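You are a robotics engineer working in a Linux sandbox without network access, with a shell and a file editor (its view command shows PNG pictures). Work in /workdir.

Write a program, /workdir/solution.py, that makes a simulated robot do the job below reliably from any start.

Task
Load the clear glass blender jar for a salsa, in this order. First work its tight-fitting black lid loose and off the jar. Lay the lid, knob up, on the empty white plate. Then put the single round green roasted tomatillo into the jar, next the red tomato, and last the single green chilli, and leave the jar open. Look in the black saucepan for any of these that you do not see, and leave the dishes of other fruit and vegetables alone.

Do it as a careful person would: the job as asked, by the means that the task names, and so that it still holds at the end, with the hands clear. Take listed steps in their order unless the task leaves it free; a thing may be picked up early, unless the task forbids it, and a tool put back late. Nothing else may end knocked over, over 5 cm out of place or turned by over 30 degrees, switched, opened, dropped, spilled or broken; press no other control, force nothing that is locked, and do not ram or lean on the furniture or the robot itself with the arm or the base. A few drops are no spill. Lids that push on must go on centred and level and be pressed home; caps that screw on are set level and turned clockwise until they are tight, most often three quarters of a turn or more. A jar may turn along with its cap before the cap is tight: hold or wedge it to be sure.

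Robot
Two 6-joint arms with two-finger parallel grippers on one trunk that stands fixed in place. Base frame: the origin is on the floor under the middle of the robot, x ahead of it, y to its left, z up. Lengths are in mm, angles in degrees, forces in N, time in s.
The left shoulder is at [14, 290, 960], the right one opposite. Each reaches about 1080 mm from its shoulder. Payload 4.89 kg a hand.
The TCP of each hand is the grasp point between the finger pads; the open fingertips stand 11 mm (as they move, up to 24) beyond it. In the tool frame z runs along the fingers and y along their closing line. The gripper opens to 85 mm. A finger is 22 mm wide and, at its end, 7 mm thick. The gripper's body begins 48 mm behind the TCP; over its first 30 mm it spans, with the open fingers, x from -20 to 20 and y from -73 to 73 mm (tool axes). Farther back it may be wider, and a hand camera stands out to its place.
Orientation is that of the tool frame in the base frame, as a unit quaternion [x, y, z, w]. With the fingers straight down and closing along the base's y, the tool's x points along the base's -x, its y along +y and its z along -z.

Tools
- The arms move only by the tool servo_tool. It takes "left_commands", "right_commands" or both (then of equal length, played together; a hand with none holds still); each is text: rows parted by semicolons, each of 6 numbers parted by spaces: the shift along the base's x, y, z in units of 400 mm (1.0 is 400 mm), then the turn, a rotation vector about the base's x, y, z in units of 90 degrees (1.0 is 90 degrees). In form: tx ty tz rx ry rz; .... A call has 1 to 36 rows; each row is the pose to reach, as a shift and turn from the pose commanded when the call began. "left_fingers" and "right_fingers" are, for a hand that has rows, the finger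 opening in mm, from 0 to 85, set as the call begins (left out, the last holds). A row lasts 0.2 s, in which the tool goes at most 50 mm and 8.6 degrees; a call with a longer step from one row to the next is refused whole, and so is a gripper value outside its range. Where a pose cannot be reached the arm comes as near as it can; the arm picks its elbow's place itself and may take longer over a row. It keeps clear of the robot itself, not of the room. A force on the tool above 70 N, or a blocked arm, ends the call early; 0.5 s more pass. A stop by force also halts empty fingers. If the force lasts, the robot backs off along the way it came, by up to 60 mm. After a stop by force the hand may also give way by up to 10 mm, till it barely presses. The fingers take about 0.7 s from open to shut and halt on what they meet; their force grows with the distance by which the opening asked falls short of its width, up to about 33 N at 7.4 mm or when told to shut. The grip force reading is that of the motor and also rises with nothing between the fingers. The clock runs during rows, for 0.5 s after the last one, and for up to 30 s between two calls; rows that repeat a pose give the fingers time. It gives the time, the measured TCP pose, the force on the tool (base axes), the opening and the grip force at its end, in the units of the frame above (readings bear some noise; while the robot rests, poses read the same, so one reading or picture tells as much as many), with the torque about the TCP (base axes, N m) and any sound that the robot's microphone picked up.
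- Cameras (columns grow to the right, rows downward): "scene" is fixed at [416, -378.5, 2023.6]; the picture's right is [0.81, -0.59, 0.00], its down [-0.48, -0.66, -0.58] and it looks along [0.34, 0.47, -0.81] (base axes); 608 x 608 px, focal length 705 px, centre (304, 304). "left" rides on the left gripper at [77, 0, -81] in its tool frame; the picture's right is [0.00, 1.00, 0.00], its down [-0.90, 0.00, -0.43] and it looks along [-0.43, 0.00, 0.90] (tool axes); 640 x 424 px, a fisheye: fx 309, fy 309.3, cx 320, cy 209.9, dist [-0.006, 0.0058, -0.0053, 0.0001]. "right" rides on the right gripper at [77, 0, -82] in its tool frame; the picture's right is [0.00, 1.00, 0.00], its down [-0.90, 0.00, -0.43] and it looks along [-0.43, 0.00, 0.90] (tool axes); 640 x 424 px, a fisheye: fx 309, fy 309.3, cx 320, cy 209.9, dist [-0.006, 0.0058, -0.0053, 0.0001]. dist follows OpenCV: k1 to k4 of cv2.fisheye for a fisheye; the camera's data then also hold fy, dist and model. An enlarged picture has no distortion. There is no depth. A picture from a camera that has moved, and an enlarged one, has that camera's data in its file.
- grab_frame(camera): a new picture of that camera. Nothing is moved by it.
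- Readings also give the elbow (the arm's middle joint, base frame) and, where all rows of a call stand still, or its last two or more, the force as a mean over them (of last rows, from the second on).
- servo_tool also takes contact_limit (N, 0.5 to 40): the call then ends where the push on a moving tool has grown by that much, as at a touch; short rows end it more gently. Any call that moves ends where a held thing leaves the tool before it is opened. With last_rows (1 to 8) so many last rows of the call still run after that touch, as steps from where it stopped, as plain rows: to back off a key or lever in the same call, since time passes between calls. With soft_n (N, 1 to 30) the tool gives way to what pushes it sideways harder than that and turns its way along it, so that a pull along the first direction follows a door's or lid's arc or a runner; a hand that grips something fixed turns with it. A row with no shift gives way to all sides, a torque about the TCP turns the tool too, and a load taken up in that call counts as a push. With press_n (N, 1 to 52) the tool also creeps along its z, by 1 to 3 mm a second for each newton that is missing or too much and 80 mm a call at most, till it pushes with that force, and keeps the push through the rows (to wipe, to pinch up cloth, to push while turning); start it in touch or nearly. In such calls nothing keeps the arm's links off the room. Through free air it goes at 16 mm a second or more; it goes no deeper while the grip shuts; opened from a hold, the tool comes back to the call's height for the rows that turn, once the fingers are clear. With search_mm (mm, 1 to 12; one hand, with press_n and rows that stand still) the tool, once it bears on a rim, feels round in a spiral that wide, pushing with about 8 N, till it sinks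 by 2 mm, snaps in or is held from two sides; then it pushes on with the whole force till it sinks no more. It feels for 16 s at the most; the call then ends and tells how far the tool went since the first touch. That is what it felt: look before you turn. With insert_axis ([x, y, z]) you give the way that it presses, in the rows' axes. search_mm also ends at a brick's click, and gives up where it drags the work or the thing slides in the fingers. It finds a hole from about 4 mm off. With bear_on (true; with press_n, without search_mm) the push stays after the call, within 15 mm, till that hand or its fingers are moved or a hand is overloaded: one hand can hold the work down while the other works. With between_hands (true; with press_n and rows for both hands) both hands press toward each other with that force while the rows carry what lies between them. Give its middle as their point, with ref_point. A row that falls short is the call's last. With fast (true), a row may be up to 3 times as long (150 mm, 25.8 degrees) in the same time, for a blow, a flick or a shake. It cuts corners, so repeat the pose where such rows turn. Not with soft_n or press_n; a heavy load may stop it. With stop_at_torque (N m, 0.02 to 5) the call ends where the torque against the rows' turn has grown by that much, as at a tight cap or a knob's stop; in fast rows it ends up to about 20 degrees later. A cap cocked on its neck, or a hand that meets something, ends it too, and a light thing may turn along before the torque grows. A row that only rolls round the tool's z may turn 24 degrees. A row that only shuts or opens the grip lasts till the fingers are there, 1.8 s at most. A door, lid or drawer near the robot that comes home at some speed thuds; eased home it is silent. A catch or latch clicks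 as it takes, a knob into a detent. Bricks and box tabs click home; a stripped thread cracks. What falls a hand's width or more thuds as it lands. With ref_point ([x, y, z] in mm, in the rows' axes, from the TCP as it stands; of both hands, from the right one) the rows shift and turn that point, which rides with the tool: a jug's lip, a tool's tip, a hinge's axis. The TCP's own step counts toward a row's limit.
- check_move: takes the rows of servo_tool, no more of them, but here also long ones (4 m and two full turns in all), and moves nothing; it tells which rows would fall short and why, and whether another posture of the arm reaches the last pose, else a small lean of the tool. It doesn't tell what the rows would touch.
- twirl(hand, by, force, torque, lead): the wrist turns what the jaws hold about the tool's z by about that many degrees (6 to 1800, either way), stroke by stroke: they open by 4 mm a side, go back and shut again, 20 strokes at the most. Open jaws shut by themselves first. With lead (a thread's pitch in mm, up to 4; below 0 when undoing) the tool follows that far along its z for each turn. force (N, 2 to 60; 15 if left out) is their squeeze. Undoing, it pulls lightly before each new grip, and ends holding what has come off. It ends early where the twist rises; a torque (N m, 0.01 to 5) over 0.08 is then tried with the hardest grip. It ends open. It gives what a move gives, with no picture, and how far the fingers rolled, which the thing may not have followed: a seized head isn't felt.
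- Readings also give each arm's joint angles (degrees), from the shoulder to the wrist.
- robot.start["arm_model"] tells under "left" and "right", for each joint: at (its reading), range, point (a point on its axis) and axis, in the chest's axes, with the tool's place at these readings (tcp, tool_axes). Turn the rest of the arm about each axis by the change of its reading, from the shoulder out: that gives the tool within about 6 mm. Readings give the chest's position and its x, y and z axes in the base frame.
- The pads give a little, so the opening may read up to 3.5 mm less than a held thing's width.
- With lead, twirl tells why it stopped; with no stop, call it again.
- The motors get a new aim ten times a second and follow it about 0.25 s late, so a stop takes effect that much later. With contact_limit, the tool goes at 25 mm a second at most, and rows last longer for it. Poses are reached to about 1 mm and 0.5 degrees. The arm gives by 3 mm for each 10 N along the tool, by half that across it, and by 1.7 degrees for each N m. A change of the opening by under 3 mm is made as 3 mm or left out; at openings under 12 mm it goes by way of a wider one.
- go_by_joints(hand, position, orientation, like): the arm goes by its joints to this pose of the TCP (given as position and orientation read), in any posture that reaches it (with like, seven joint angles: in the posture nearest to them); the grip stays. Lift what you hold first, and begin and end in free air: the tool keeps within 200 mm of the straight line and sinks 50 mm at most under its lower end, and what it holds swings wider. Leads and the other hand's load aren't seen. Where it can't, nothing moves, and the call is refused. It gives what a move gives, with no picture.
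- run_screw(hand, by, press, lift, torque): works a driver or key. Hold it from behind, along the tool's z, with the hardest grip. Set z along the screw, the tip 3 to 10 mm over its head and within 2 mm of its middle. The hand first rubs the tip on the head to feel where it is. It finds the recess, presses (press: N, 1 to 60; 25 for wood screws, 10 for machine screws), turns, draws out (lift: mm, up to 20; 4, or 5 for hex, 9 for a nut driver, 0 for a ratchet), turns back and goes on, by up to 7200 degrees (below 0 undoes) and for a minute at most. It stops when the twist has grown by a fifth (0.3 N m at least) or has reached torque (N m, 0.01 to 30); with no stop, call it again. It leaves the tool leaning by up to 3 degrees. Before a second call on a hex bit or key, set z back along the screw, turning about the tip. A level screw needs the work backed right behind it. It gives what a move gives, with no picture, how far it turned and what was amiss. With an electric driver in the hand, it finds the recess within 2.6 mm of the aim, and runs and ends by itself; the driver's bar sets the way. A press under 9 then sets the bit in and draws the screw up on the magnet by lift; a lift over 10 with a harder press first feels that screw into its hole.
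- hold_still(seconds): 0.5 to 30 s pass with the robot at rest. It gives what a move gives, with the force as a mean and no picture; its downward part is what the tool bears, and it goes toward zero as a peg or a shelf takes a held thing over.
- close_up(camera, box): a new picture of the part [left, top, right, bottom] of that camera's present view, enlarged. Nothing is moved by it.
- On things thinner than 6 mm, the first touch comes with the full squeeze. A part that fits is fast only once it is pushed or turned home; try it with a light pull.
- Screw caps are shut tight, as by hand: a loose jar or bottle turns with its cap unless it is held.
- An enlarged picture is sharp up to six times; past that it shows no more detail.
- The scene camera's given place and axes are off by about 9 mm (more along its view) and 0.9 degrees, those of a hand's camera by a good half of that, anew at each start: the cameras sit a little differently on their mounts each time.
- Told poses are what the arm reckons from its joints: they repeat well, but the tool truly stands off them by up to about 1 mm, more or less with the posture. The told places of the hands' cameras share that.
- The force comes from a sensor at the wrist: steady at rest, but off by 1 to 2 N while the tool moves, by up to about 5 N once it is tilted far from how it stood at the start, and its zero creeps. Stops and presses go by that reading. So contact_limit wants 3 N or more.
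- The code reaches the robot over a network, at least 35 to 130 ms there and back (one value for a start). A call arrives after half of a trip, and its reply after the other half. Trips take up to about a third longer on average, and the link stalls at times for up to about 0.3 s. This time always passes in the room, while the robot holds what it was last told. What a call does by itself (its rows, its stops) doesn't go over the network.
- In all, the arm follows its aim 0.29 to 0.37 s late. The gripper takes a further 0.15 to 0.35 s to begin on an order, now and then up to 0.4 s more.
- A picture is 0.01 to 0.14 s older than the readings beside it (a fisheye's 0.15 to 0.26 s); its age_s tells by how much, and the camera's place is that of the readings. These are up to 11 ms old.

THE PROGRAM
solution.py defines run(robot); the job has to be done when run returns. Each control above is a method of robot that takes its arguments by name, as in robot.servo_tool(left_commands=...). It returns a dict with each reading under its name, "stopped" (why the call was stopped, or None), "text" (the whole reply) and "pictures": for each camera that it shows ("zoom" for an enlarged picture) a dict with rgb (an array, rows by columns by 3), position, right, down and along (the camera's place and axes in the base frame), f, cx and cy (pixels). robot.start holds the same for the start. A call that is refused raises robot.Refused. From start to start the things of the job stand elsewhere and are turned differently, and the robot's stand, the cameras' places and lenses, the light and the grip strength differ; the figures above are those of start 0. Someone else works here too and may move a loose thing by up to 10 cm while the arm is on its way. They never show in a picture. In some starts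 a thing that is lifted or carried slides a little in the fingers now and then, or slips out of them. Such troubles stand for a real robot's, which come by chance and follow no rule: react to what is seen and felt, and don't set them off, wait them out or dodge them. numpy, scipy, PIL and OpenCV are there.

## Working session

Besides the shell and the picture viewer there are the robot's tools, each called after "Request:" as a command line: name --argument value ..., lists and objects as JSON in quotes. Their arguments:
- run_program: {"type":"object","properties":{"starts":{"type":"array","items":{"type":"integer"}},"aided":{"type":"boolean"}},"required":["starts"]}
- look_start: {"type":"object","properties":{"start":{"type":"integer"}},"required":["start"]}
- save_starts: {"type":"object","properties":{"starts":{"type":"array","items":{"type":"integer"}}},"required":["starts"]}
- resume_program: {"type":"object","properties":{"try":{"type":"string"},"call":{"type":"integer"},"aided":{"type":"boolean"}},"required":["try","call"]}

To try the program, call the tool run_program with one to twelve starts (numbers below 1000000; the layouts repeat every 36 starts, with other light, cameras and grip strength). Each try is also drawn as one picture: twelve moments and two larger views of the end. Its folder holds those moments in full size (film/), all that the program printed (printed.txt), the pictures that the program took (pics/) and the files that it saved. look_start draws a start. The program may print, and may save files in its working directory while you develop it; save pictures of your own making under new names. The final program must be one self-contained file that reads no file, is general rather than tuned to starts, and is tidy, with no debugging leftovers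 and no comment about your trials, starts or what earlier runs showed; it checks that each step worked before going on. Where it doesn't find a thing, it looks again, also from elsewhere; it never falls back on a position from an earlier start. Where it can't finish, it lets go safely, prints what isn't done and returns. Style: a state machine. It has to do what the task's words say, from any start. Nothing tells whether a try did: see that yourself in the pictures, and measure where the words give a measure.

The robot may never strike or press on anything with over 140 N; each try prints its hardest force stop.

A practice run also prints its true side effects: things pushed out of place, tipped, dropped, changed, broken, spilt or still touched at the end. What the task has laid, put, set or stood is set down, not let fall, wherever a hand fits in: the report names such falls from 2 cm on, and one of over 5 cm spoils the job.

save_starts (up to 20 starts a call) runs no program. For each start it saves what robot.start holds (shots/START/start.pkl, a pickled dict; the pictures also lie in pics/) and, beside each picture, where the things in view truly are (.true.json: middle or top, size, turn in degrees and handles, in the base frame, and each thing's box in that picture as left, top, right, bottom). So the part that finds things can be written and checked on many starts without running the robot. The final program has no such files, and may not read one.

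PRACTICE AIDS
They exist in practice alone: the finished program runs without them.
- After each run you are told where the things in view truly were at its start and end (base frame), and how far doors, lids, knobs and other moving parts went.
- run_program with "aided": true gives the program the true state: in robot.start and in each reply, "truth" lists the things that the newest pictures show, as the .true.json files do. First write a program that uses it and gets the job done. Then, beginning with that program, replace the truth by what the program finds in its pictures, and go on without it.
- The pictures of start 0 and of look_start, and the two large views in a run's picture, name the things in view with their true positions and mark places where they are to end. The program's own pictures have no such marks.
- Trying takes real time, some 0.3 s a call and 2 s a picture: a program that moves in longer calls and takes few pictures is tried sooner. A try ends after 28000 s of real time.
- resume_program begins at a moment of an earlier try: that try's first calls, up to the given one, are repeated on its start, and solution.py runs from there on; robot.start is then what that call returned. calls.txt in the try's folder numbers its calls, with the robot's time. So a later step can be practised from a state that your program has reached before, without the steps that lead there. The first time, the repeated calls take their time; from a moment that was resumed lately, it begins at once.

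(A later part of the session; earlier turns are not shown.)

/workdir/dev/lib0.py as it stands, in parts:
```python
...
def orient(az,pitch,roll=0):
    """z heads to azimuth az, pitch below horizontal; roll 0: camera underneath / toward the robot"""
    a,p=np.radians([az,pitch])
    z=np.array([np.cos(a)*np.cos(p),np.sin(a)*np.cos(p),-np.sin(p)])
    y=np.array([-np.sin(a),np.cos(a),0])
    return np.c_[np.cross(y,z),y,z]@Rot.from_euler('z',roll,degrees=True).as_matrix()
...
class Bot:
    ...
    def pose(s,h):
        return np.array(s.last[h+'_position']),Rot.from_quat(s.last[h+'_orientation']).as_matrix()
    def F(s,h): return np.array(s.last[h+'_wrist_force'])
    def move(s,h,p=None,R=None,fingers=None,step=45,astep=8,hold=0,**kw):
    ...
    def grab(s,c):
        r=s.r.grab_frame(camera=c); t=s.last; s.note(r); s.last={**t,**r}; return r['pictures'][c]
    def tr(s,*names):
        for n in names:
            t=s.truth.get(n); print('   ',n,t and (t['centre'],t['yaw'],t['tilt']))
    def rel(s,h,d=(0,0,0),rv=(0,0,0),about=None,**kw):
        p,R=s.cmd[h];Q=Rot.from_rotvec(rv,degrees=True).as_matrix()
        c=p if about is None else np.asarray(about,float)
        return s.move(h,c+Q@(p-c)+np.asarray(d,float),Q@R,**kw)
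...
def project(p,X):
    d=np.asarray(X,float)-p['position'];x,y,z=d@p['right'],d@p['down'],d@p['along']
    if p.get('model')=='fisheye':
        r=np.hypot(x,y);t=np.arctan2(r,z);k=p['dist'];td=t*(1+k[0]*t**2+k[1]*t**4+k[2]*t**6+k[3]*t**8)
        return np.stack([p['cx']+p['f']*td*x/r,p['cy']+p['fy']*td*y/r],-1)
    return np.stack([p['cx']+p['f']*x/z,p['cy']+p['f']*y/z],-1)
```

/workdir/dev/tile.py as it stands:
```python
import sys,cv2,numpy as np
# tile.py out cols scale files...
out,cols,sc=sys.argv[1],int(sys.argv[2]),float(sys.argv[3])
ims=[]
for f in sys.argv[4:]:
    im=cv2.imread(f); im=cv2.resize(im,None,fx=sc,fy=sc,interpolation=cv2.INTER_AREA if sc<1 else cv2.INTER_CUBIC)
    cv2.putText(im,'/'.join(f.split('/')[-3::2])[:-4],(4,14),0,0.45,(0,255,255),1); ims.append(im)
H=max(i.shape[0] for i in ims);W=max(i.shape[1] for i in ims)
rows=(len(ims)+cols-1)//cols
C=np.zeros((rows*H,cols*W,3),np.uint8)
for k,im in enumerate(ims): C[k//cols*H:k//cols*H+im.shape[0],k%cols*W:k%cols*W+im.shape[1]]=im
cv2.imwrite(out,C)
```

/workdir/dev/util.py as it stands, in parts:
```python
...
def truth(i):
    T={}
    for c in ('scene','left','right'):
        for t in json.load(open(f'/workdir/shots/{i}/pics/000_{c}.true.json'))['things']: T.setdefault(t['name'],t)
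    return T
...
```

```bash
cd /workdir; cat > dev/e5.py <<'E'
def run(robot):
    b=Bot(robot); show=b.show; b.show=lambda *a:None
    k=np.array(b.truth['blender lid']['handles'][0])
    hd=np.array(b.truth['blender jar']['handles'][0])
    def st(): b.grab('scene');b.tr('blender lid','blender jar')
    R=orient(-25,65,0)
    b.move('left',k+[0,0,60],R)
    b.move('left',k+[0,0,5],step=10)
    b.move('left',fingers=0,hold=5)
    F0=b.F('left')
    R=orient(35,15,0)
    b.move('right',hd-R[:,2]*120,R,fingers=60)
    b.move('right',hd,R,step=20)
    b.move('right',fingers=0,hold=5);G0=b.F('right')
    out=[]
    for i in range(24):
        b.rel('left',[0,0,0.7],hold=1)
        out.append('%.1f:%.1f/%.1f'%(b.pose('left')[0][2]-k[2]-5,b.F('left')[2],(b.F('right')-G0)[2]))
        if i>8 and b.F('left')[2]>-3 and b.pose('left')[0][2]-k[2]-5>9: break
    print(' '.join(out))
    st()
E
cat dev/lib0.py dev/e5.py > solution.py
```

```text
(no output)
```

Request:
run_program --starts '[5,7,9,41]' --aided true

```text
start 5: the program ran to its end; ended at 30 s after 20 calls; force stops 0; side effects: blender jar/cap is still touched; blender jar is still touched; picture: runs/009_start5/film.png
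truly, at the start (base frame, mm): blender jar middle [798.0, 82.0, 1017.0], turned -159.0 degrees; blender lid middle [820.0, 91.0, 1150.0], turned -159.0 degrees; enamel plate middle [795.0, 455.0, 911.0], turned 149.0 degrees; roasted tomatillo middle [889.0, -285.0, 964.0], turned -93.0 degrees; plum tomato middle [851.0, -205.0, 972.0], turned -95.0 degrees; jalapeno chilli middle [853.0, 258.0, 911.0], turned 4.0 degrees
truly, at the end (base frame, mm): blender jar middle [798.0, 84.0, 1018.0], turned -159.0 degrees; blender lid middle [820.0, 91.0, 1157.0], turned -159.0 degrees; enamel plate middle [795.0, 455.0, 911.0], turned 149.0 degrees; roasted tomatillo middle [889.0, -285.0, 964.0], turned -93.0 degrees; jalapeno chilli middle [853.0, 258.0, 911.0], turned 4.0 degrees; blender rotor middle [820.0, 94.0, 929.0], turned to 0.0 degrees (shut 0.0, open 360.0); lid middle [1110.0, 207.0, 1168.0], turned 180.0 degrees; oven knob middle [637.0, -165.0, 834.0], turned to 0.0 degrees (shut 0.0, open 240.0); water bottle middle [1110.0, 207.0, 1040.0], turned 180.0 degrees; pot drawer middle [854.0, 192.0, 750.0], slid to 0.0 (shut 0.0, open 350.0); lid middle [1165.0, 62.0, 1089.0], turned -70.0 degrees; saucepan middle [903.0, -308.0, 1005.0], turned -52.0 degrees; herb jar middle [1165.0, 62.0, 1004.0], turned -70.0 degrees; seasoning sauce bottle middle [1235.0, 36.0, 1050.0], turned -80.0 degrees
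truly, parts that move: blender rotor turns from 0 (shut) to 360 (open) degrees: -0 at the start, -0 to -0 on the way, 0 at the end; pot drawer slides from 0 (shut) to 350 (open) mm: 0 at the start, 0 to 0 on the way, 0 at the end; oven knob turns from 0 (shut) to 240 (open) degrees: 0 at the start, 0 to 0 on the way, 0 at the end; oven light button slides from 0 (shut) to 4 (open) mm: -0 at the start, -0 to -0 on the way, -0 at the end; front left burner knob turns from 0 (shut) to 160 (open) degrees: 0 at the start, 0 to 0 on the way, 0 at the end
1.6:3.5/0.4 1.6:1.6/0.1 1.6:0.7/0.0 1.6:-2.1/0.2 1.6:-4.5/1.4 1.7:-5.4/1.7 2.0:-7.4/3.2 2.3:-11.5/3.8 2.4:-10.2/2.5 3.5:-11.4/3.6 3.6:-10.8/3.4 8.9:0.4/0.7 9.3:0.5/0.4
    blender lid ([820.0, 91.0, 1157.0], -159.0, 1)
    blender jar ([798.0, 84.0, 1018.0], -159.0, 1)

start 7: the program ran to its end; ended at 31 s after 22 calls; force stops 0; side effects: blender jar/cap is still touched; blender jar is still touched; picture: runs/009_start7/film.png
truly, at the start (base frame, mm): blender jar middle [686.0, 29.0, 1017.0], turned -137.0 degrees; blender lid middle [704.0, 45.0, 1150.0], turned -137.0 degrees; enamel plate middle [791.0, 421.0, 911.0], turned 136.0 degrees; roasted tomatillo middle [839.0, -334.0, 964.0], turned -93.0 degrees; plum tomato middle [801.0, -255.0, 972.0], turned -95.0 degrees; jalapeno chilli middle [950.0, 220.0, 911.0], turned -8.0 degrees
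truly, at the end (base frame, mm): blender jar middle [687.0, 28.0, 1018.0], turned -137.0 degrees; blender lid middle [704.0, 45.0, 1159.0], turned -137.0 degrees; enamel plate middle [791.0, 421.0, 911.0], turned 136.0 degrees; roasted tomatillo middle [839.0, -334.0, 964.0], turned -93.0 degrees; plum tomato middle [801.0, -255.0, 972.0], turned -95.0 degrees; jalapeno chilli middle [950.0, 220.0, 911.0], turned -8.0 degrees; blender rotor middle [705.0, 45.0, 929.0], turned to 0.0 degrees (shut 0.0, open 360.0); oven knob middle [587.0, -215.0, 834.0], turned to 0.0 degrees (shut 0.0, open 240.0); oven light button middle [590.0, -280.0, 830.0], slid to -0.0 (shut 0.0, open 4.0); saucepan middle [853.0, -358.0, 1005.0], turned -52.0 degrees; pot drawer middle [804.0, 142.0, 750.0], slid to 0.0 (shut 0.0, open 350.0); lid middle [1115.0, 196.0, 1089.0], turned -70.0 degrees
truly, parts that move: blender rotor turns from 0 (shut) to 360 (open) degrees: -0 at the start, -0 to -0 on the way, 0 at the end; oven knob turns from 0 (shut) to 240 (open) degrees: 0 at the start, 0 to 0 on the way, 0 at the end; pot drawer slides from 0 (shut) to 350 (open) mm: 0 at the start, 0 to 0 on the way, 0 at the end; oven light button slides from 0 (shut) to 4 (open) mm: -0 at the start, -0 to -0 on the way, -0 at the end; front left burner knob turns from 0 (shut) to 160 (open) degrees: 0 at the start, 0 to 0 on the way, 0 at the end
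1.6:3.3/-0.2 1.5:0.5/0.1 1.5:-2.4/0.2 1.5:-3.3/0.4 1.6:-5.8/0.5 1.7:-8.6/0.0 1.7:-9.2/-0.3 2.1:-12.6/2.4 2.6:-13.1/3.5 2.6:-13.0/3.2 8.0:-0.6/0.6 8.3:-1.2/-0.1 9.0:-1.6/-0.3 8.9:-1.4/0.0 9.7:-1.6/-0.4
    blender lid ([704.0, 45.0, 1159.0], -137.0, 1)
    blender jar ([687.0, 28.0, 1018.0], -137.0, 0)

start 9: the program ran to its end; ended at 32 s after 21 calls; force stops 0; side effects: blender jar/cap is still touched; blender jar is still touched; picture: runs/009_start9/film.png
truly, at the start (base frame, mm): blender jar middle [855.0, 121.0, 1017.0], turned -158.0 degrees; blender lid middle [877.0, 131.0, 1150.0], turned -158.0 degrees; enamel plate middle [877.0, 702.0, 911.0], turned 179.0 degrees; roasted tomatillo middle [889.0, -285.0, 964.0], turned -93.0 degrees; plum tomato middle [851.0, -205.0, 972.0], turned -95.0 degrees; jalapeno chilli middle [917.0, 322.0, 911.0], turned 88.0 degrees
truly, at the end (base frame, mm): blender jar middle [855.0, 123.0, 1018.0], turned -157.0 degrees; blender lid middle [878.0, 131.0, 1158.0], turned -158.0 degrees; enamel plate middle [877.0, 702.0, 911.0], turned 179.0 degrees; plum tomato middle [851.0, -205.0, 972.0], turned -95.0 degrees; jalapeno chilli middle [917.0, 322.0, 911.0], turned 88.0 degrees; blender rotor middle [877.0, 132.0, 929.0], turned to 0.0 degrees (shut 0.0, open 360.0); lid middle [1165.0, 236.0, 1089.0], turned -70.0 degrees; pot drawer middle [854.0, 192.0, 750.0], slid to 0.0 (shut 0.0, open 350.0); lid middle [1110.0, 381.0, 1168.0], turned 180.0 degrees; herb jar middle [1165.0, 236.0, 1004.0], turned -70.0 degrees; oven knob middle [637.0, -165.0, 834.0], turned to 0.0 degrees (shut 0.0, open 240.0); saucepan middle [903.0, -308.0, 1005.0], turned -52.0 degrees; water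 bottle middle [1110.0, 381.0, 1040.0], turned 180.0 degrees; seasoning sauce bottle middle [1235.0, 210.0, 1050.0], turned -80.0 degrees; oven light button middle [640.0, -230.0, 830.0], slid to -0.0 (shut 0.0, open 4.0)
truly, parts that move: blender rotor turns from 0 (shut) to 360 (open) degrees: -0 at the start, -0 to -0 on the way, 0 at the end; pot drawer slides from 0 (shut) to 350 (open) mm: 0 at the start, 0 to 0 on the way, 0 at the end; oven knob turns from 0 (shut) to 240 (open) degrees: 0 at the start, 0 to 0 on the way, 0 at the end; oven light button slides from 0 (shut) to 4 (open) mm: -0 at the start, -0 to -0 on the way, -0 at the end
0.8:0.3/-0.1 0.8:0.1/0.9 1.1:-2.6/0.9 1.1:-5.8/0.2 1.2:-6.4/-0.1 1.4:-9.8/1.9 1.5:-9.8/1.7 1.8:-11.3/1.3 7.2:-1.7/0.3 7.3:-1.3/0.0 7.4:-1.5/-0.1 8.1:-1.2/0.2 8.6:-1.0/-0.1 9.4:-1.0/0.0
    blender lid ([878.0, 131.0, 1158.0], -158.0, 1)
    blender jar ([855.0, 123.0, 1018.0], -157.0, 0)

start 41: the program ran to its end; ended at 34 s after 21 calls; force stops 0; side effects: blender jar/cap is still touched; blender jar is still touched; picture: runs/009_start41/film.png
truly, at the start (base frame, mm): blender jar middle [798.0, 82.0, 1017.0], turned -159.0 degrees; blender lid middle [820.0, 91.0, 1150.0], turned -159.0 degrees; enamel plate middle [795.0, 455.0, 911.0], turned 149.0 degrees; roasted tomatillo middle [889.0, -285.0, 964.0], turned -93.0 degrees; plum tomato middle [851.0, -205.0, 972.0], turned -95.0 degrees; jalapeno chilli middle [853.0, 258.0, 911.0], turned 4.0 degrees
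truly, at the end (base frame, mm): blender jar middle [798.0, 83.0, 1018.0], turned -159.0 degrees; blender lid middle [821.0, 91.0, 1159.0], turned -159.0 degrees; enamel plate middle [795.0, 455.0, 911.0], turned 149.0 degrees; roasted tomatillo middle [889.0, -285.0, 964.0], turned -93.0 degrees; plum tomato middle [851.0, -205.0, 972.0], turned -95.0 degrees; jalapeno chilli middle [853.0, 258.0, 911.0], turned 4.0 degrees; blender rotor middle [821.0, 92.0, 929.0], turned to 0.0 degrees (shut 0.0, open 360.0); lid middle [1110.0, 207.0, 1168.0], turned 180.0 degrees; oven knob middle [637.0, -165.0, 834.0], turned to 0.0 degrees (shut 0.0, open 240.0); water bottle middle [1110.0, 207.0, 1040.0], turned 180.0 degrees; pot drawer middle [854.0, 192.0, 750.0], slid to 0.0 (shut 0.0, open 350.0); lid middle [1165.0, 62.0, 1089.0], turned -70.0 degrees; saucepan middle [903.0, -308.0, 1005.0], turned -52.0 degrees; herb jar middle [1165.0, 62.0, 1004.0], turned -70.0 degrees
truly, parts that move: blender rotor turns from 0 (shut) to 360 (open) degrees: -0 at the start, -0 to -0 on the way, 0 at the end; pot drawer slides from 0 (shut) to 350 (open) mm: 0 at the start, 0 to 0 on the way, 0 at the end; oven knob turns from 0 (shut) to 240 (open) degrees: 0 at the start, 0 to 0 on the way, 0 at the end; front left burner knob turns from 0 (shut) to 160 (open) degrees: 0 at the start, 0 to 0 on the way, 0 at the end
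1.4:3.9/-0.1 1.4:1.6/0.0 1.4:-1.9/0.1 1.4:-2.0/0.7 1.5:-5.2/2.8 1.3:-7.7/3.1 1.4:-8.5/4.1 1.6:-11.0/2.7 5.4:0.2/2.1 6.8:0.1/2.0 7.4:0.0/1.9 8.3:0.0/2.0 9.0:-0.4/2.1 9.9:-0.9/2.1
    blender lid ([821.0, 91.0, 1159.0], -159.0, 0)
    blender jar ([798.0, 83.0, 1018.0], -159.0, 0)
```

```bash
cd /workdir; cat > dev/e6.py <<'E'
def run(robot):
    b=Bot(robot)
    k=np.array(b.truth['blender lid']['handles'][0])
    hd=np.array(b.truth['blender jar']['handles'][0])
    pl=np.array(b.truth['enamel plate']['centre'])
    T={n:np.array(t['centre']) for n,t in b.truth.items()}
    def st(*n): b.grab('scene');b.tr(*n)
    R=orient(-25,75,0)
    b.move('left',k+[0,0,60],R)
    b.move('left',k+[0,0,6],step=10)
    b.move('left',fingers=0,hold=3)
    R=orient(35,15,0)
    b.move('right',hd-R[:,2]*120,R,fingers=60)
    b.move('right',hd,R,step=20)
    b.move('right',fingers=0,hold=3)
    b.rel('left',[0,0,20],step=3)
    b.rel('left',[0,0,25])
    b.move('right',fingers=60,hold=2)
    b.rel('right',-R[:,2]*120)
    b.move('left',[pl[0],pl[1],1200])
    b.move('left',[pl[0],pl[1],980])
    b.move('left',[pl[0],pl[1],930],contact_limit=4)
    b.move('left',fingers=70,hold=2)
    b.rel('left',[0,0,150])
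    b.move('right',[540,-200,1220],orient(10,70,0))
    for n,w,dz in (('roasted tomatillo',60,8),('plum tomato',75,3)):
        p=T[n]
        R=orient(10,88,0)
        b.move('right',[p[0]-20,p[1],1180],R,fingers=w)
        b.grab('right')
        if n=='plum tomato': R=orient(-92,90,0)
        b.move('right',p+[0,0,120],R)
        b.move('right',p+[0,0,30],R,step=25)
        b.move('right',p+[0,0,dz],R,contact_limit=5)
        b.move('right',fingers=0,hold=3)
        b.move('right',[p[0]-20,p[1],1200],R)
        b.grab('right')
        b.move('right',[k[0],k[1],1200],R)
        b.grab('right')
        b.move('right',[k[0],k[1],1140],R)
        b.move('right',[k[0],k[1],1040],R,contact_limit=4)
        b.rel('right',[0,0,4])
        r=b.move('right',fingers=w,hold=3);print(r['text'][-200:], r.keys())
        b.grab('right')
        b.move('right',[k[0],k[1],1200],R)
        b.grab('right');b.tr(n)
    b.move('right',[420,-100,1200],orient(90,0,0),fingers=85)
    b.move('left',[440,260,1200],orient(0,90,0),fingers=85)
    b.move('right',[420,-30,1290],orient(90,25,0))
    b.grab('right')
    b.move('left',[440,260,1200],orient(90,90,0))
    b.grab('right')
    b.move('left',fingers=28,hold=3)
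    b.grab('right')
E
cat dev/lib0.py dev/e6.py > solution.py
```

```text
(no output)
```

Request:
run_program --starts '[7]' --aided true

```text
start 7: the program ran to its end; ended at 90 s after 58 calls; force stops 0; side effects: plum tomato broken; picture: runs/010_start7/film.png
truly, at the start (base frame, mm): blender jar middle [686.0, 29.0, 1017.0], turned -137.0 degrees; blender lid middle [704.0, 45.0, 1150.0], turned -137.0 degrees; enamel plate middle [791.0, 421.0, 911.0], turned 136.0 degrees; roasted tomatillo middle [839.0, -334.0, 964.0], turned -93.0 degrees; plum tomato middle [801.0, -255.0, 972.0], turned -95.0 degrees; jalapeno chilli middle [950.0, 220.0, 911.0], turned -8.0 degrees
truly, at the end (base frame, mm): blender jar middle [687.0, 29.0, 1017.0], turned -137.0 degrees; blender lid middle [791.0, 420.0, 927.0], turned -137.0 degrees; enamel plate middle [791.0, 421.0, 911.0], turned 136.0 degrees; roasted tomatillo middle [846.0, -338.0, 964.0], turned -96.0 degrees; plum tomato middle [725.0, 45.0, 944.0], turned 93.0 degrees; jalapeno chilli middle [950.0, 220.0, 911.0], turned -8.0 degrees; blender rotor middle [705.0, 45.0, 928.0], turned to -3.4 degrees (shut 0.0, open 360.0); saucepan middle [857.0, -366.0, 1005.0], turned -52.0 degrees; oven knob middle [587.0, -215.0, 834.0], turned to 0.0 degrees (shut 0.0, open 240.0)
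truly, parts that move: blender rotor turns from 0 (shut) to 360 (open) degrees: -0 at the start, -3.4 to -0 on the way, -3.4 at the end; oven knob turns from 0 (shut) to 240 (open) degrees: 0 at the start, 0 to 0 on the way, 0 at the end; pot drawer slides from 0 (shut) to 350 (open) mm: 0 at the start, 0 to 0 on the way, 0 at the end; oven light button slides from 0 (shut) to 4 (open) mm: -0 at the start, -0 to -0 on the way, -0 at the end; front left burner knob turns from 0 (shut) to 160 (open) degrees: 0 at the start, 0 to 0 on the way, 0 at the end; pan drawer slides from 0 (shut) to 350 (open) mm: 0 at the start, 0 to 0 on the way, 0 at the end; back left burner knob turns from 0 (shut) to 160 (open) degrees: 0 at the start, 0 to 0 on the way, 0 at the end
ped in row 1 (right hand): the force on the tool changed by as much as was asked; the commanded pose now lies on the row's line, as far along as the tool got
right t 66.6 p [800.1, -257.3, 972.3] err 7.7 F [-3.1, 1.3, 15.2] T [0.03, 0.27, 0.0] op 41.6 20.7 stop None
right t 68.4 p [780.6, -255.0, 1199.7] err 0.5 F [0.2, 0.3, -1.1] T [-0.04, 0.02, 0.02] op 36.4 19.6 stop None
right t 71.3 p [716.2, -10.1, 1198.6] err 56.5 F [0.0, -0.3, -0.7] T [0.04, -0.01, 0.04] op 34.8 20.5 stop None
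right t 72.5 p [715.7, -11.9, 1157.2] err 60.6 F [3.5, -0.5, 31.9] T [-0.37, -0.28, -0.04] op 35.1 20.9 stop None
right t 73.6 p [717.0, -11.8, 1157.8] err 131.4 F [2.4, 0.1, 2.8] T [-0.08, -0.11, 0.01] op 34.8 20.7 stop stopped in row 1 (right hand): the force on the tool changed by as much as was asked; the commanded pose now lies on the row's line, as far along as the tool got
right t 74.4 p [715.6, -10.2, 1160.5] err 2.5 F [-0.2, -0.3, -1.3] T [0.04, -0.03, -0.01] op 34.8 19.7 stop None
right t 76.5 p [715.7, -10.1, 1159.9] err 2.9 F [0.4, 0.2, -0.6] T [-0.04, 0.04, 0.01] op 75.1 0.0 stop None
w: [327.9, -304.1, 1269.1]
right joints allow a turn about the tool's z of: [60.0, -290.0]
chest position: [0.1, 0.1, 960.0]
chest axes: [[1.0, 0.0, 0.0], [0.0, 1.0, 0.0], [0.0, 0.0, 1.0]]
heard: thud dict_keys(['stopped', 'text', 'clock', 'left_position', 'left_orientation', 'left_wrist_force', 'left_mean force', 'left_wrist_torque', 'left_opening', 'left_grip_force', 'left_joint angles', 'left_elbow', 'right_position', 'right_orientation', 'right_wrist_force', 'right_mean force', 'right_wrist_torque', 'right_opening', 'right_grip_force', 'right_joint angles', 'right_elbow', "right joints allow a turn about the tool's z of", 'chest position', 'chest axes', 'heard', 'truth', 'pictures'])
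right t 77.8 p [708.2, 20.9, 1181.6] err 30.6 F [0.1, 0.0, -0.4] T [-0.02, 0.0, 0.03] op 75.1 0.0 stop None
    plum tomato ([725.0, 45.0, 944.0], 93.0, 158)
right t 80.3 p [702.6, 19.5, 1180.5] err 307.4 F [0.5, 0.2, -0.2] T [-0.05, 0.06, 0.01] op 85.3 0.1 stop None
left t 82.8 p [439.0, 260.7, 1199.5] err 1.3 F [-0.2, -0.2, -0.4] T [-0.01, -0.03, -0.01] op 85.3 0.1 stop None
right t 83.6 p [702.4, 19.8, 1181.3] err 306.7 F [0.2, -0.2, -0.2] T [0.0, 0.03, 0.02] op 85.3 0.0 stop None
left t 86.8 p [439.3, 260.6, 1200.3] err 1.0 F [-0.3, -0.9, -0.5] T [0.14, -0.05, 0.0] op 85.3 0.0 stop None
left t 89.3 p [439.3, 260.5, 1200.4] err 0.9 F [-0.7, -0.7, -0.2] T [0.1, -0.09, -0.01] op 27.6 0.0 stop None
```

```bash
cd /workdir; D=$(ls -d runs/*|tail -1); cat $D/printed.txt | cut -c1-190 | sed -n 10,70p; ls $D/pics/*.png;  python3 dev/tile.py view/a.png 3 0.9 $D/pics/0[0-9][1-9]_right.png  $D/pics/0[1-9]0_right.png
```

```text
right t 19.9 p [530.7, -94.1, 1078.1] err 0.5 F [2.0, -0.1, 3.3] T [-0.26, 0.43, 0.18] op 60.1 0.0 stop None
left t 22.5 p [790.9, 421.1, 1199.8] err 0.2 F [-0.2, -0.6, -0.6] T [0.1, -0.04, 0.0] op 39.3 24.3 stop None
left t 24.1 p [790.5, 420.2, 980.0] err 0.9 F [-0.7, -0.9, -0.9] T [0.14, -0.11, 0.01] op 39.3 24.9 stop None
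left t 26.4 p [791.0, 420.4, 950.7] err 20.7 F [-0.8, -1.0, 1.0] T [0.13, -0.11, 0.03] op 39.5 24.9 stop stopped in row 2 (left hand): the force on the tool changed by as much as was asked; 
left t 28.1 p [791.0, 420.4, 950.8] err 0.1 F [-0.8, -1.4, 0.4] T [0.21, -0.1, 0.04] op 69.9 0.0 stop None
left t 29.5 p [790.8, 421.2, 1100.6] err 0.8 F [-0.1, -0.8, -0.5] T [0.08, -0.04, -0.01] op 69.9 0.1 stop None
right t 31.8 p [539.4, -200.0, 1220.3] err 0.7 F [0.1, 0.3, 0.9] T [-0.06, 0.04, 0.01] op 60.1 0.1 stop None
right t 34.7 p [817.6, -333.6, 1181.3] err 2.0 F [-0.2, 0.1, 0.1] T [-0.02, -0.03, 0.0] op 60.1 0.0 stop None
right t 37.0 p [838.3, -333.4, 1084.3] err 1.0 F [-0.3, 0.0, -0.1] T [-0.01, -0.06, 0.02] op 60.1 0.1 stop None
right t 38.5 p [839.2, -334.5, 1004.6] err 10.6 F [3.7, -2.9, 6.7] T [0.21, 0.35, 0.02] op 61.9 4.9 stop None
right t 39.6 p [839.0, -333.5, 1003.8] err 31.8 F [-2.3, 3.5, 7.1] T [-0.5, -0.13, -0.07] op 60.3 0.1 stop stopped in row 1 (right hand): the force on the tool changed by as much as was aske
right t 41.9 p [839.5, -334.7, 1002.8] err 1.6 F [0.1, -0.3, 4.2] T [0.0, 0.0, 0.03] op 0.0 15.0 stop None
right t 43.1 p [830.3, -335.4, 1090.0] err 110.6 F [-0.3, 0.0, -0.6] T [-0.03, -0.06, 0.01] op 0.0 19.8 stop stopped in row 3 (right hand): the held thing left the tool; the commanded pose i
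right t 46.0 p [709.4, 26.5, 1194.1] err 20.2 F [-0.1, 0.0, 0.2] T [0.0, -0.02, 0.03] op 0.0 19.4 stop None
right t 48.1 p [710.0, 25.4, 1132.6] err 21.8 F [-0.2, 0.0, 0.4] T [-0.01, -0.01, 0.03] op 0.0 20.3 stop None
right t 50.7 p [709.9, 25.3, 1093.5] err 57.3 F [0.0, 0.3, 0.1] T [-0.05, -0.02, 0.02] op 0.0 20.0 stop stopped in row 2 (right hand): the force on the tool changed by as much as was asked; 
right t 51.6 p [709.8, 25.5, 1096.9] err 0.6 F [0.1, -0.1, -0.5] T [0.01, 0.0, 0.02] op 0.0 20.4 stop None
right t 53.7 p [709.6, 26.3, 1096.8] err 1.3 F [-0.4, 1.6, -0.6] T [-0.04, -0.03, 0.01] op 59.5 0.1 stop None

right_elbow: [310.9, -295.9, 1280.0]
right joints allow a turn about the tool's z of: [160.0, -190.0]
chest position: [0.1, 0.1, 960.0]
chest axes: [[1.0, 0.0, 0.0], [0.0, 1.0, 0.0], [0.0, 0.0, 1.0]] dict_keys(['stopped', 'text', 'clock', 'left_position', 'left_orientation', 'left_wrist_force', 'left_mean force', 'left_wrist
right t 55.2 p [703.7, 42.3, 1187.6] err 12.7 F [0.3, 0.1, 0.0] T [-0.02, 0.04, 0.01] op 60.1 0.1 stop None
    roasted tomatillo ([845.0, -338.0, 964.0], -96.0, 29)
right t 57.6 p [780.2, -257.6, 1167.0] err 13.3 F [-0.1, 0.4, 0.0] T [-0.05, -0.01, 0.03] op 75.1 0.1 stop None
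right t 61.0 p [799.9, -257.4, 1078.7] err 13.6 F [0.3, 0.2, 0.0] T [-0.03, 0.03, 0.02] op 75.1 0.1 stop None
right t 62.5 p [800.4, -257.3, 988.9] err 13.3 F [0.1, -0.1, -0.1] T [0.0, 0.0, 0.02] op 75.1 0.1 stop None
right t 64.5 p [800.4, -257.5, 964.6] err 10.7 F [0.4, 0.0, 1.0] T [-0.03, 0.07, 0.04] op 75.1 0.3 stop stopped in row 1 (right hand): the force on the tool changed by as much as was asked; 
right t 66.6 p [800.1, -257.3, 972.3] err 7.7 F [-3.1, 1.3, 15.2] T [0.03, 0.27, 0.0] op 41.6 20.7 stop None
right t 68.4 p [780.6, -255.0, 1199.7] err 0.5 F [0.2, 0.3, -1.1] T [-0.04, 0.02, 0.02] op 36.4 19.6 stop None
right t 71.3 p [716.2, -10.1, 1198.6] err 56.5 F [0.0, -0.3, -0.7] T [0.04, -0.01, 0.04] op 34.8 20.5 stop None
right t 72.5 p [715.7, -11.9, 1157.2] err 60.6 F [3.5, -0.5, 31.9] T [-0.37, -0.28, -0.04] op 35.1 20.9 stop None
right t 73.6 p [717.0, -11.8, 1157.8] err 131.4 F [2.4, 0.1, 2.8] T [-0.08, -0.11, 0.01] op 34.8 20.7 stop stopped in row 1 (right hand): the force on the tool changed by as much as was aske
right t 74.4 p [715.6, -10.2, 1160.5] err 2.5 F [-0.2, -0.3, -1.3] T [0.04, -0.03, -0.01] op 34.8 19.7 stop None
right t 76.5 p [715.7, -10.1, 1159.9] err 2.9 F [0.4, 0.2, -0.6] T [-0.04, 0.04, 0.01] op 75.1 0.0 stop None
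w: [327.9, -304.1, 1269.1]
right joints allow a turn about the tool's z of: [60.0, -290.0]
chest position: [0.1, 0.1, 960.0]
chest axes: [[1.0, 0.0, 0.0], [0.0, 1.0, 0.0], [0.0, 0.0, 1.0]]
heard: thud dict_keys(['stopped', 'text', 'clock', 'left_position', 'left_orientation', 'left_wrist_force', 'left_mean force', 'left_wrist_torque', 'left_opening', 'left_grip_force', 'left_j
right t 77.8 p [708.2, 20.9, 1181.6] err 30.6 F [0.1, 0.0, -0.4] T [-0.02, 0.0, 0.03] op 75.1 0.0 stop None
    plum tomato ([725.0, 45.0, 944.0], 93.0, 158)
right t 80.3 p [702.6, 19.5, 1180.5] err 307.4 F [0.5, 0.2, -0.2] T [-0.05, 0.06, 0.01] op 85.3 0.1 stop None
left t 82.8 p [439.0, 260.7, 1199.5] err 1.3 F [-0.2, -0.2, -0.4] T [-0.01, -0.03, -0.01] op 85.3 0.1 stop None
right t 83.6 p [702.4, 19.8, 1181.3] err 306.7 F [0.2, -0.2, -0.2] T [0.0, 0.03, 0.02] op 85.3 0.0 stop None
left t 86.8 p [439.3, 260.6, 1200.3] err 1.0 F [-0.3, -0.9, -0.5] T [0.14, -0.05, 0.0] op 85.3 0.0 stop None
left t 89.3 p [439.3, 260.5, 1200.4] err 0.9 F [-0.7, -0.7, -0.2] T [0.1, -0.09, -0.01] op 27.6 0.0 stop None
runs/010_start7/pics/000_left.png
runs/010_start7/pics/000_right.png
runs/010_start7/pics/000_scene.png
runs/010_start7/pics/024_right.png
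runs/010_start7/pics/031_right.png
runs/010_start7/pics/033_right.png
runs/010_start7/pics/040_right.png
runs/010_start7/pics/042_right.png
runs/010_start7/pics/044_right.png
runs/010_start7/pics/052_right.png
runs/010_start7/pics/054_right.png
runs/010_start7/pics/060_right.png
runs/010_start7/pics/063_right.png
runs/010_start7/pics/068_right.png
runs/010_start7/pics/070_right.png
runs/010_start7/pics/073_right.png
```

```bash
cd /workdir; D=runs/010_start7; python3 dev/tile.py view/a.png 3 0.9 $D/pics/0{24,31,40,42,44,52,54,60,63}_right.png; grep -n -i -E "short|reach" $D/printed.txt | head; tail -3 $D/calls.txt
```

```text
56 87.0 s grab_frame
57 89.3 s servo_tool
58 89.4 s grab_frame
```

View /workdir/view/a.png

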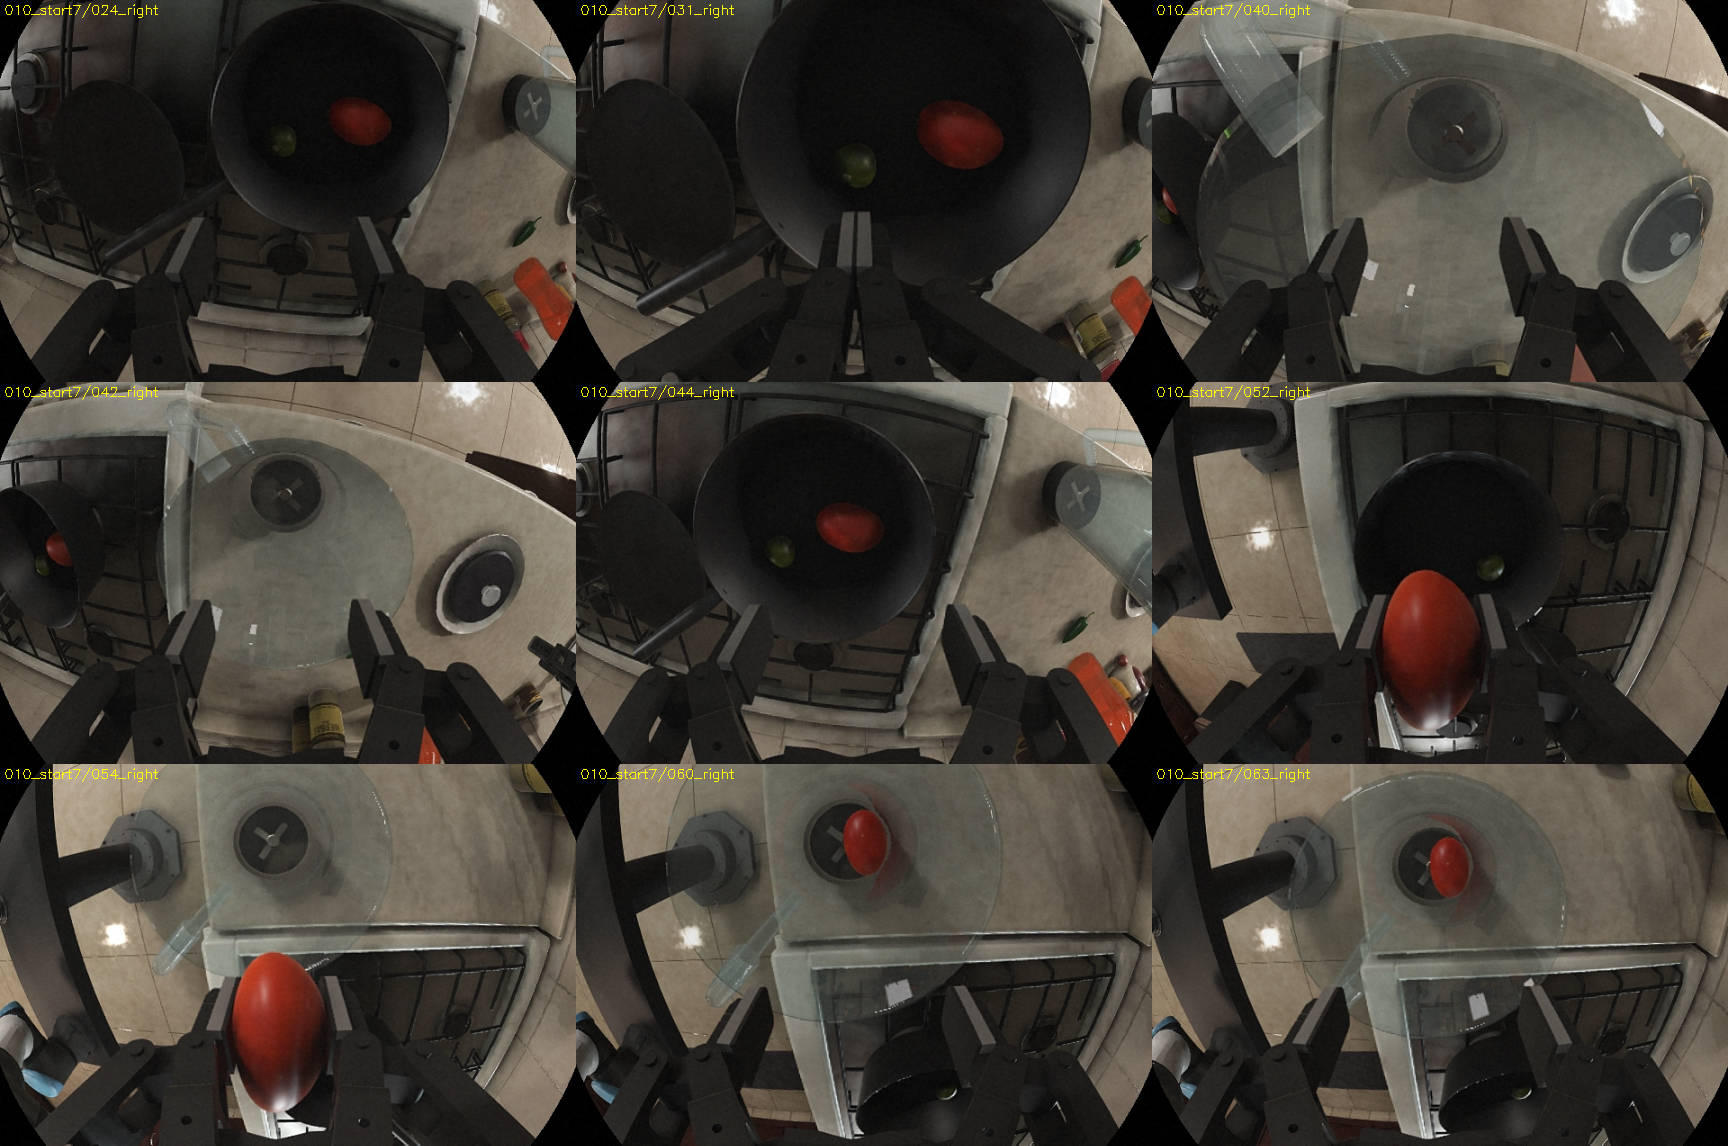

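```bash
cd /workdir; sed -n 14,22p runs/010_start7/calls.txt; cat > dev/e7.py <<'E'
def run(robot):
    b=Bot(robot)
    k=np.array([704,45,1168.])
    T={'roasted tomatillo':np.array([839,-334,964.]),'plum tomato':np.array([801,-255,972.])}
    for n,w,g,dz,az in (('roasted tomatillo',55,33,8,-90),('plum tomato',70,45,3,-92)):
        p=T[n]
        R=orient(az,90,0)
        b.move('right',[p[0]-20,p[1],1120],R,fingers=w)
        b.move('right',p+[0,0,40],R,step=25)
        b.move('right',p+[0,0,dz],R,contact_limit=5)
        b.move('right',fingers=g+10,hold=1)
        b.move('right',fingers=g+5,hold=1)
        b.move('right',fingers=g,hold=1)
        Rt=Rot.from_rotvec([0.5*20,-0.85*20,0],degrees=True).as_matrix()@R
        b.move('right',[p[0]-40,p[1],1190],Rt)
        b.move('right',[k[0],k[1],1190],Rt)
        b.move('right',[k[0],k[1],1120],R)
        b.move('right',[k[0],k[1],1040],R,contact_limit=4)
        b.rel('right',[0,0,6])
        r=b.move('right',fingers=g+12,hold=3);print(r.get('heard'))
        b.move('right',[k[0],k[1],1120],R)
        b.move('right',[k[0],k[1],1190],Rt)
        b.grab('right');b.tr(n)
    b.move('right',[560,-100,1250],orient(0,80,0),fingers=85)
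    b.move('left',[440,260,1200],orient(0,90,0),fingers=85)
    b.move('right',[440,-30,1290],orient(70,25,0))
    b.grab('right')
    b.move('left',[440,260,1200],orient(90,90,0))
    b.grab('right')
    b.move('left',fingers=28,hold=3)
    b.grab('right')
E
cat dev/lib0.py dev/e7.py > solution.py
```

```text
14 28.1 s servo_tool
15 29.5 s servo_tool
16 31.8 s servo_tool
17 34.7 s servo_tool
18 34.9 s grab_frame
19 37.0 s servo_tool
20 38.5 s servo_tool
21 39.6 s servo_tool
22 41.9 s servo_tool
```

Request:
resume_program --try "runs/010_start7" --call 16 --aided true

```text
start 7: the program ran to its end; ended at 97 s after 38 calls; force stops 0; side effects: none; picture: runs/011_start7/film.png
truly, at the start (base frame, mm): blender jar middle [686.0, 29.0, 1017.0], turned -137.0 degrees; blender lid middle [704.0, 45.0, 1150.0], turned -137.0 degrees; enamel plate middle [791.0, 421.0, 911.0], turned 136.0 degrees; roasted tomatillo middle [839.0, -334.0, 964.0], turned -93.0 degrees; plum tomato middle [801.0, -255.0, 972.0], turned -95.0 degrees; jalapeno chilli middle [950.0, 220.0, 911.0], turned -8.0 degrees
truly, at the end (base frame, mm): blender jar middle [687.0, 28.0, 1017.0], turned -137.0 degrees; blender lid middle [791.0, 420.0, 927.0], turned -137.0 degrees; enamel plate middle [791.0, 421.0, 911.0], turned 136.0 degrees; roasted tomatillo middle [840.0, -335.0, 964.0], turned -93.0 degrees; plum tomato middle [726.0, 34.0, 951.0], turned -126.0 degrees; jalapeno chilli middle [950.0, 220.0, 911.0], turned -8.0 degrees; blender rotor middle [705.0, 45.0, 928.0], turned to -7.9 degrees (shut 0.0, open 360.0)
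truly, parts that move: blender rotor turns from 0 (shut) to 360 (open) degrees: -0 at the start, -7.9 to -0 on the way, -7.9 at the end; oven knob turns from 0 (shut) to 240 (open) degrees: 0 at the start, 0 to 0 on the way, 0 at the end; pot drawer slides from 0 (shut) to 350 (open) mm: 0 at the start, 0 to 0 on the way, 0 at the end; oven light button slides from 0 (shut) to 4 (open) mm: -0 at the start, -0 to -0 on the way, -0 at the end; front left burner knob turns from 0 (shut) to 160 (open) degrees: 0 at the start, 0 to 0 on the way, 0 at the end; pan drawer slides from 0 (shut) to 350 (open) mm: 0 at the start, 0 to 0 on the way, 0 at the end; back left burner knob turns from 0 (shut) to 160 (open) degrees: 0 at the start, 0 to 0 on the way, 0 at the end
r 1.5 F [0.2, -0.1, 0.1] T [0.0, 0.02, 0.03] op 45.2 0.2 stop None
    roasted tomatillo ([840.0, -335.0, 964.0], -93.0, 29)
right t 60.3 p [781.4, -254.5, 1119.3] err 0.9 F [0.1, 0.1, 0.0] T [-0.04, 0.01, 0.01] op 70.5 0.1 stop None
right t 62.0 p [802.0, -254.4, 1011.5] err 1.3 F [0.1, 0.7, 0.0] T [-0.11, 0.02, 0.03] op 70.5 0.0 stop None
right t 64.2 p [801.8, -254.9, 974.8] err 0.8 F [0.1, 0.1, 0.3] T [-0.03, 0.02, 0.02] op 70.5 0.1 stop None
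right t 65.5 p [801.8, -254.9, 974.7] err 0.9 F [0.6, 0.3, 0.2] T [-0.07, 0.09, 0.02] op 55.1 0.1 stop None
right t 66.8 p [801.8, -254.9, 974.7] err 0.9 F [0.1, 0.3, -0.1] T [-0.05, 0.02, 0.03] op 50.4 0.0 stop None
right t 69.0 p [801.9, -254.9, 974.3] err 1.1 F [0.4, 0.4, -0.2] T [-0.07, 0.04, 0.02] op 45.2 0.3 stop stopped in row 2 (right hand): the held thing left the tool; the commanded pose is now the measured one
right t 70.9 p [760.9, -254.5, 1189.6] err 0.6 F [0.7, -0.1, 0.4] T [-0.02, 0.13, 0.04] op 45.2 0.4 stop None
right t 73.0 p [703.4, 44.9, 1189.6] err 0.7 F [0.7, -0.3, 0.0] T [0.01, 0.1, 0.05] op 45.2 0.5 stop None
right t 74.2 p [703.2, 44.8, 1120.8] err 1.1 F [0.0, 0.3, -0.7] T [-0.04, 0.0, 0.01] op 45.2 0.6 stop None
right t 77.6 p [704.3, 44.9, 1063.2] err 23.2 F [1.8, 0.0, 1.3] T [-0.01, 0.14, -0.01] op 44.7 0.0 stop stopped in row 2 (right hand): the force on the tool changed by as much as was asked; the commanded pose now lies on the row's line, as far along as the tool got
right t 78.5 p [704.3, 44.7, 1069.4] err 0.3 F [0.1, 0.2, -0.4] T [-0.06, -0.01, 0.01] op 45.2 0.1 stop None
right t 80.3 p [704.3, 44.7, 1069.5] err 0.4 F [0.2, -0.1, -0.5] T [-0.02, 0.01, 0.01] op 57.2 0.0 stop None
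None
right t 81.5 p [703.4, 45.6, 1119.3] err 1.1 F [-0.1, -0.1, -0.1] T [-0.02, -0.02, 0.03] op 57.2 0.1 stop None
right t 82.8 p [703.8, 45.1, 1189.3] err 0.7 F [0.7, 0.1, 0.3] T [-0.04, 0.07, 0.03] op 57.2 0.0 stop None
    plum tomato ([726.0, 34.0, 951.0], -126.0, 48)
right t 86.1 p [559.3, -100.0, 1250.2] err 0.7 F [0.5, 0.2, 0.6] T [-0.08, 0.08, 0.01] op 85.3 0.0 stop None
left t 88.6 p [439.8, 260.5, 1199.6] err 0.7 F [-0.4, -0.6, -0.1] T [0.07, -0.07, 0.01] op 85.3 0.2 stop None
right t 91.5 p [438.6, -29.7, 1290.1] err 1.4 F [1.7, -1.0, 1.4] T [-0.14, 0.14, 0.3] op 85.3 0.2 stop None
left t 94.7 p [439.8, 259.6, 1200.1] err 0.5 F [0.2, -0.3, 0.1] T [0.04, 0.01, -0.01] op 85.3 0.0 stop None
left t 96.8 p [439.7, 259.6, 1200.2] err 0.5 F [0.2, -0.1, 0.1] T [0.01, 0.01, -0.01] op 27.6 0.0 stop None
```

```bash
cd /workdir; D=$(ls -d runs/*|tail -1); cat $D/printed.txt | cut -c1-150 | head -24;  python3 dev/tile.py view/a.png 3 1 $(ls $D/pics/*_right.png | tail -5)
```

```text
right t 35.1 p [818.9, -333.6, 1120.4] err 0.6 F [-0.7, 0.8, 0.5] T [-0.11, -0.06, 0.01] op 55.1 0.0 stop None
right t 36.8 p [839.2, -333.9, 1007.8] err 3.8 F [-3.1, -0.5, 8.4] T [-0.05, -0.57, 0.01] op 55.1 0.1 stop None
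right t 38.0 p [839.6, -333.4, 1007.4] err 35.4 F [-0.5, 0.4, 2.2] T [-0.04, -0.11, 0.02] op 55.1 0.1 stop stopped in row 1 (right hand): the force on
right t 39.5 p [840.6, -333.9, 1009.9] err 2.7 F [3.5, 0.4, 6.4] T [-0.14, -0.28, 0.07] op 44.5 3.7 stop None
right t 40.8 p [839.5, -333.8, 1006.9] err 0.6 F [-0.9, 1.9, 0.3] T [-0.05, -0.01, 0.1] op 38.5 0.1 stop None
right t 42.3 p [839.6, -333.9, 1006.9] err 0.7 F [-0.3, -0.1, -0.2] T [0.01, -0.06, 0.03] op 33.3 0.0 stop None
right t 44.0 p [798.8, -334.6, 1188.5] err 1.6 F [0.7, -0.1, 0.3] T [0.0, 0.1, 0.05] op 33.3 0.0 stop None
right t 46.5 p [703.5, 44.5, 1189.5] err 0.9 F [0.4, 0.0, 0.3] T [-0.01, 0.05, 0.02] op 33.3 0.1 stop None
right t 48.6 p [703.7, 43.8, 1120.2] err 1.3 F [0.3, 0.0, -0.2] T [-0.01, 0.05, 0.01] op 33.3 0.1 stop None
right t 52.0 p [703.2, 44.0, 1061.6] err 21.6 F [0.9, 0.3, 0.0] T [-0.05, 0.03, 0.02] op 33.3 0.0 stop stopped in row 2 (right hand): the force on the
right t 52.9 p [703.4, 43.8, 1067.8] err 0.3 F [-0.2, 0.3, -0.1] T [-0.04, -0.04, 0.01] op 33.3 0.1 stop None
right t 55.4 p [704.1, 44.3, 1067.2] err 1.0 F [-0.6, -0.2, -0.1] T [0.01, -0.09, 0.01] op 45.2 0.0 stop None
None
right t 56.5 p [705.1, 45.6, 1118.9] err 1.7 F [0.2, 0.3, -0.6] T [-0.05, 0.03, 0.01] op 45.2 0.0 stop None
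right t 57.9 p [705.2, 45.5, 1189.2] err 1.5 F [0.2, -0.1, 0.1] T [0.0, 0.02, 0.03] op 45.2 0.2 stop None
    roasted tomatillo ([840.0, -335.0, 964.0], -93.0, 29)
right t 60.3 p [781.4, -254.5, 1119.3] err 0.9 F [0.1, 0.1, 0.0] T [-0.04, 0.01, 0.01] op 70.5 0.1 stop None
right t 62.0 p [802.0, -254.4, 1011.5] err 1.3 F [0.1, 0.7, 0.0] T [-0.11, 0.02, 0.03] op 70.5 0.0 stop None
right t 64.2 p [801.8, -254.9, 974.8] err 0.8 F [0.1, 0.1, 0.3] T [-0.03, 0.02, 0.02] op 70.5 0.1 stop None
right t 65.5 p [801.8, -254.9, 974.7] err 0.9 F [0.6, 0.3, 0.2] T [-0.07, 0.09, 0.02] op 55.1 0.1 stop None
right t 66.8 p [801.8, -254.9, 974.7] err 0.9 F [0.1, 0.3, -0.1] T [-0.05, 0.02, 0.03] op 50.4 0.0 stop None
right t 69.0 p [801.9, -254.9, 974.3] err 1.1 F [0.4, 0.4, -0.2] T [-0.07, 0.04, 0.02] op 45.2 0.3 stop stopped in row 2 (right hand): the held thing 
right t 70.9 p [760.9, -254.5, 1189.6] err 0.6 F [0.7, -0.1, 0.4] T [-0.02, 0.13, 0.04] op 45.2 0.4 stop None
right t 73.0 p [703.4, 44.9, 1189.6] err 0.7 F [0.7, -0.3, 0.0] T [0.01, 0.1, 0.05] op 45.2 0.5 stop None
```

```bash
cd /workdir; D=runs/011_start7; ls $D/pics/*right.png; cat > dev/geo.py <<'E'
import json,cv2,numpy as np,sys
sys.path.insert(0,'/workdir/dev')
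from lib0 import *
def load(f):
    p=json.load(open(f[:-4]+'.json'));p={k:(np.array(v) if isinstance(v,list) else v) for k,v in p.items()}
    p['rgb']=cv2.imread(f)[:,:,::-1].copy();return p
def ortho(p,o,ex,ey,w,h,sc):
    g=np.stack(np.meshgrid(np.arange(w*sc)/sc,np.arange(h*sc)/sc),-1)
    X=np.asarray(o,float)+g[...,:1]*np.asarray(ex,float)+g[...,1:]*np.asarray(ey,float)
    uv=project(p,X).astype(np.float32)
    return cv2.remap(p['rgb'],uv[...,0],uv[...,1],cv2.INTER_CUBIC)
def gam(im,g=0.55): return (255*(im/255.)**g).astype(np.uint8)
def grid(im,sc,step,x0,y0,sx=1,sy=1):
    im=im.copy();h,w=im.shape[:2]
    for i in range(0,int(w/sc),step):
        im[:,int(i*sc)]=im[:,int(i*sc)]*0.6+np.array([0,100,100]);cv2.putText(im,str(x0+sx*i),(int(i*sc)+1,10),0,0.33,(255,255,0))
    for i in range(0,int(h/sc),step):
        im[int(i*sc)]=im[int(i*sc)]*0.6+np.array([0,100,100]);cv2.putText(im,str(y0+sy*i),(1,int(i*sc)-1),0,0.33,(255,255,0))
    return im
E
python3 - <<'E'
import sys,glob;sys.path.insert(0,'/workdir/dev')
from geo import *
fs=sorted(glob.glob('/workdir/runs/011_start7/pics/*_right.png'))[-3:]
ims=[]
for f in fs:
    p=load(f);print(p['position'])
    im=ortho(p,[440-140,260,1200+300],[1,0,0],[0,0,-1],280,340,2)
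    ims.append(grid(gam(im),2,20,-140,300,1,-1))
cv2.imwrite('/workdir/view/a.png',np.hstack(ims)[:,:,::-1])
E
```

```text
runs/011_start7/pics/042_right.png
runs/011_start7/pics/061_right.png
runs/011_start7/pics/066_right.png
runs/011_start7/pics/069_right.png
runs/011_start7/pics/071_right.png
[ 402.9 -130.2 1254.3]
[ 402.9 -130.3 1254.3]
[ 402.9 -130.3 1254.3]
```

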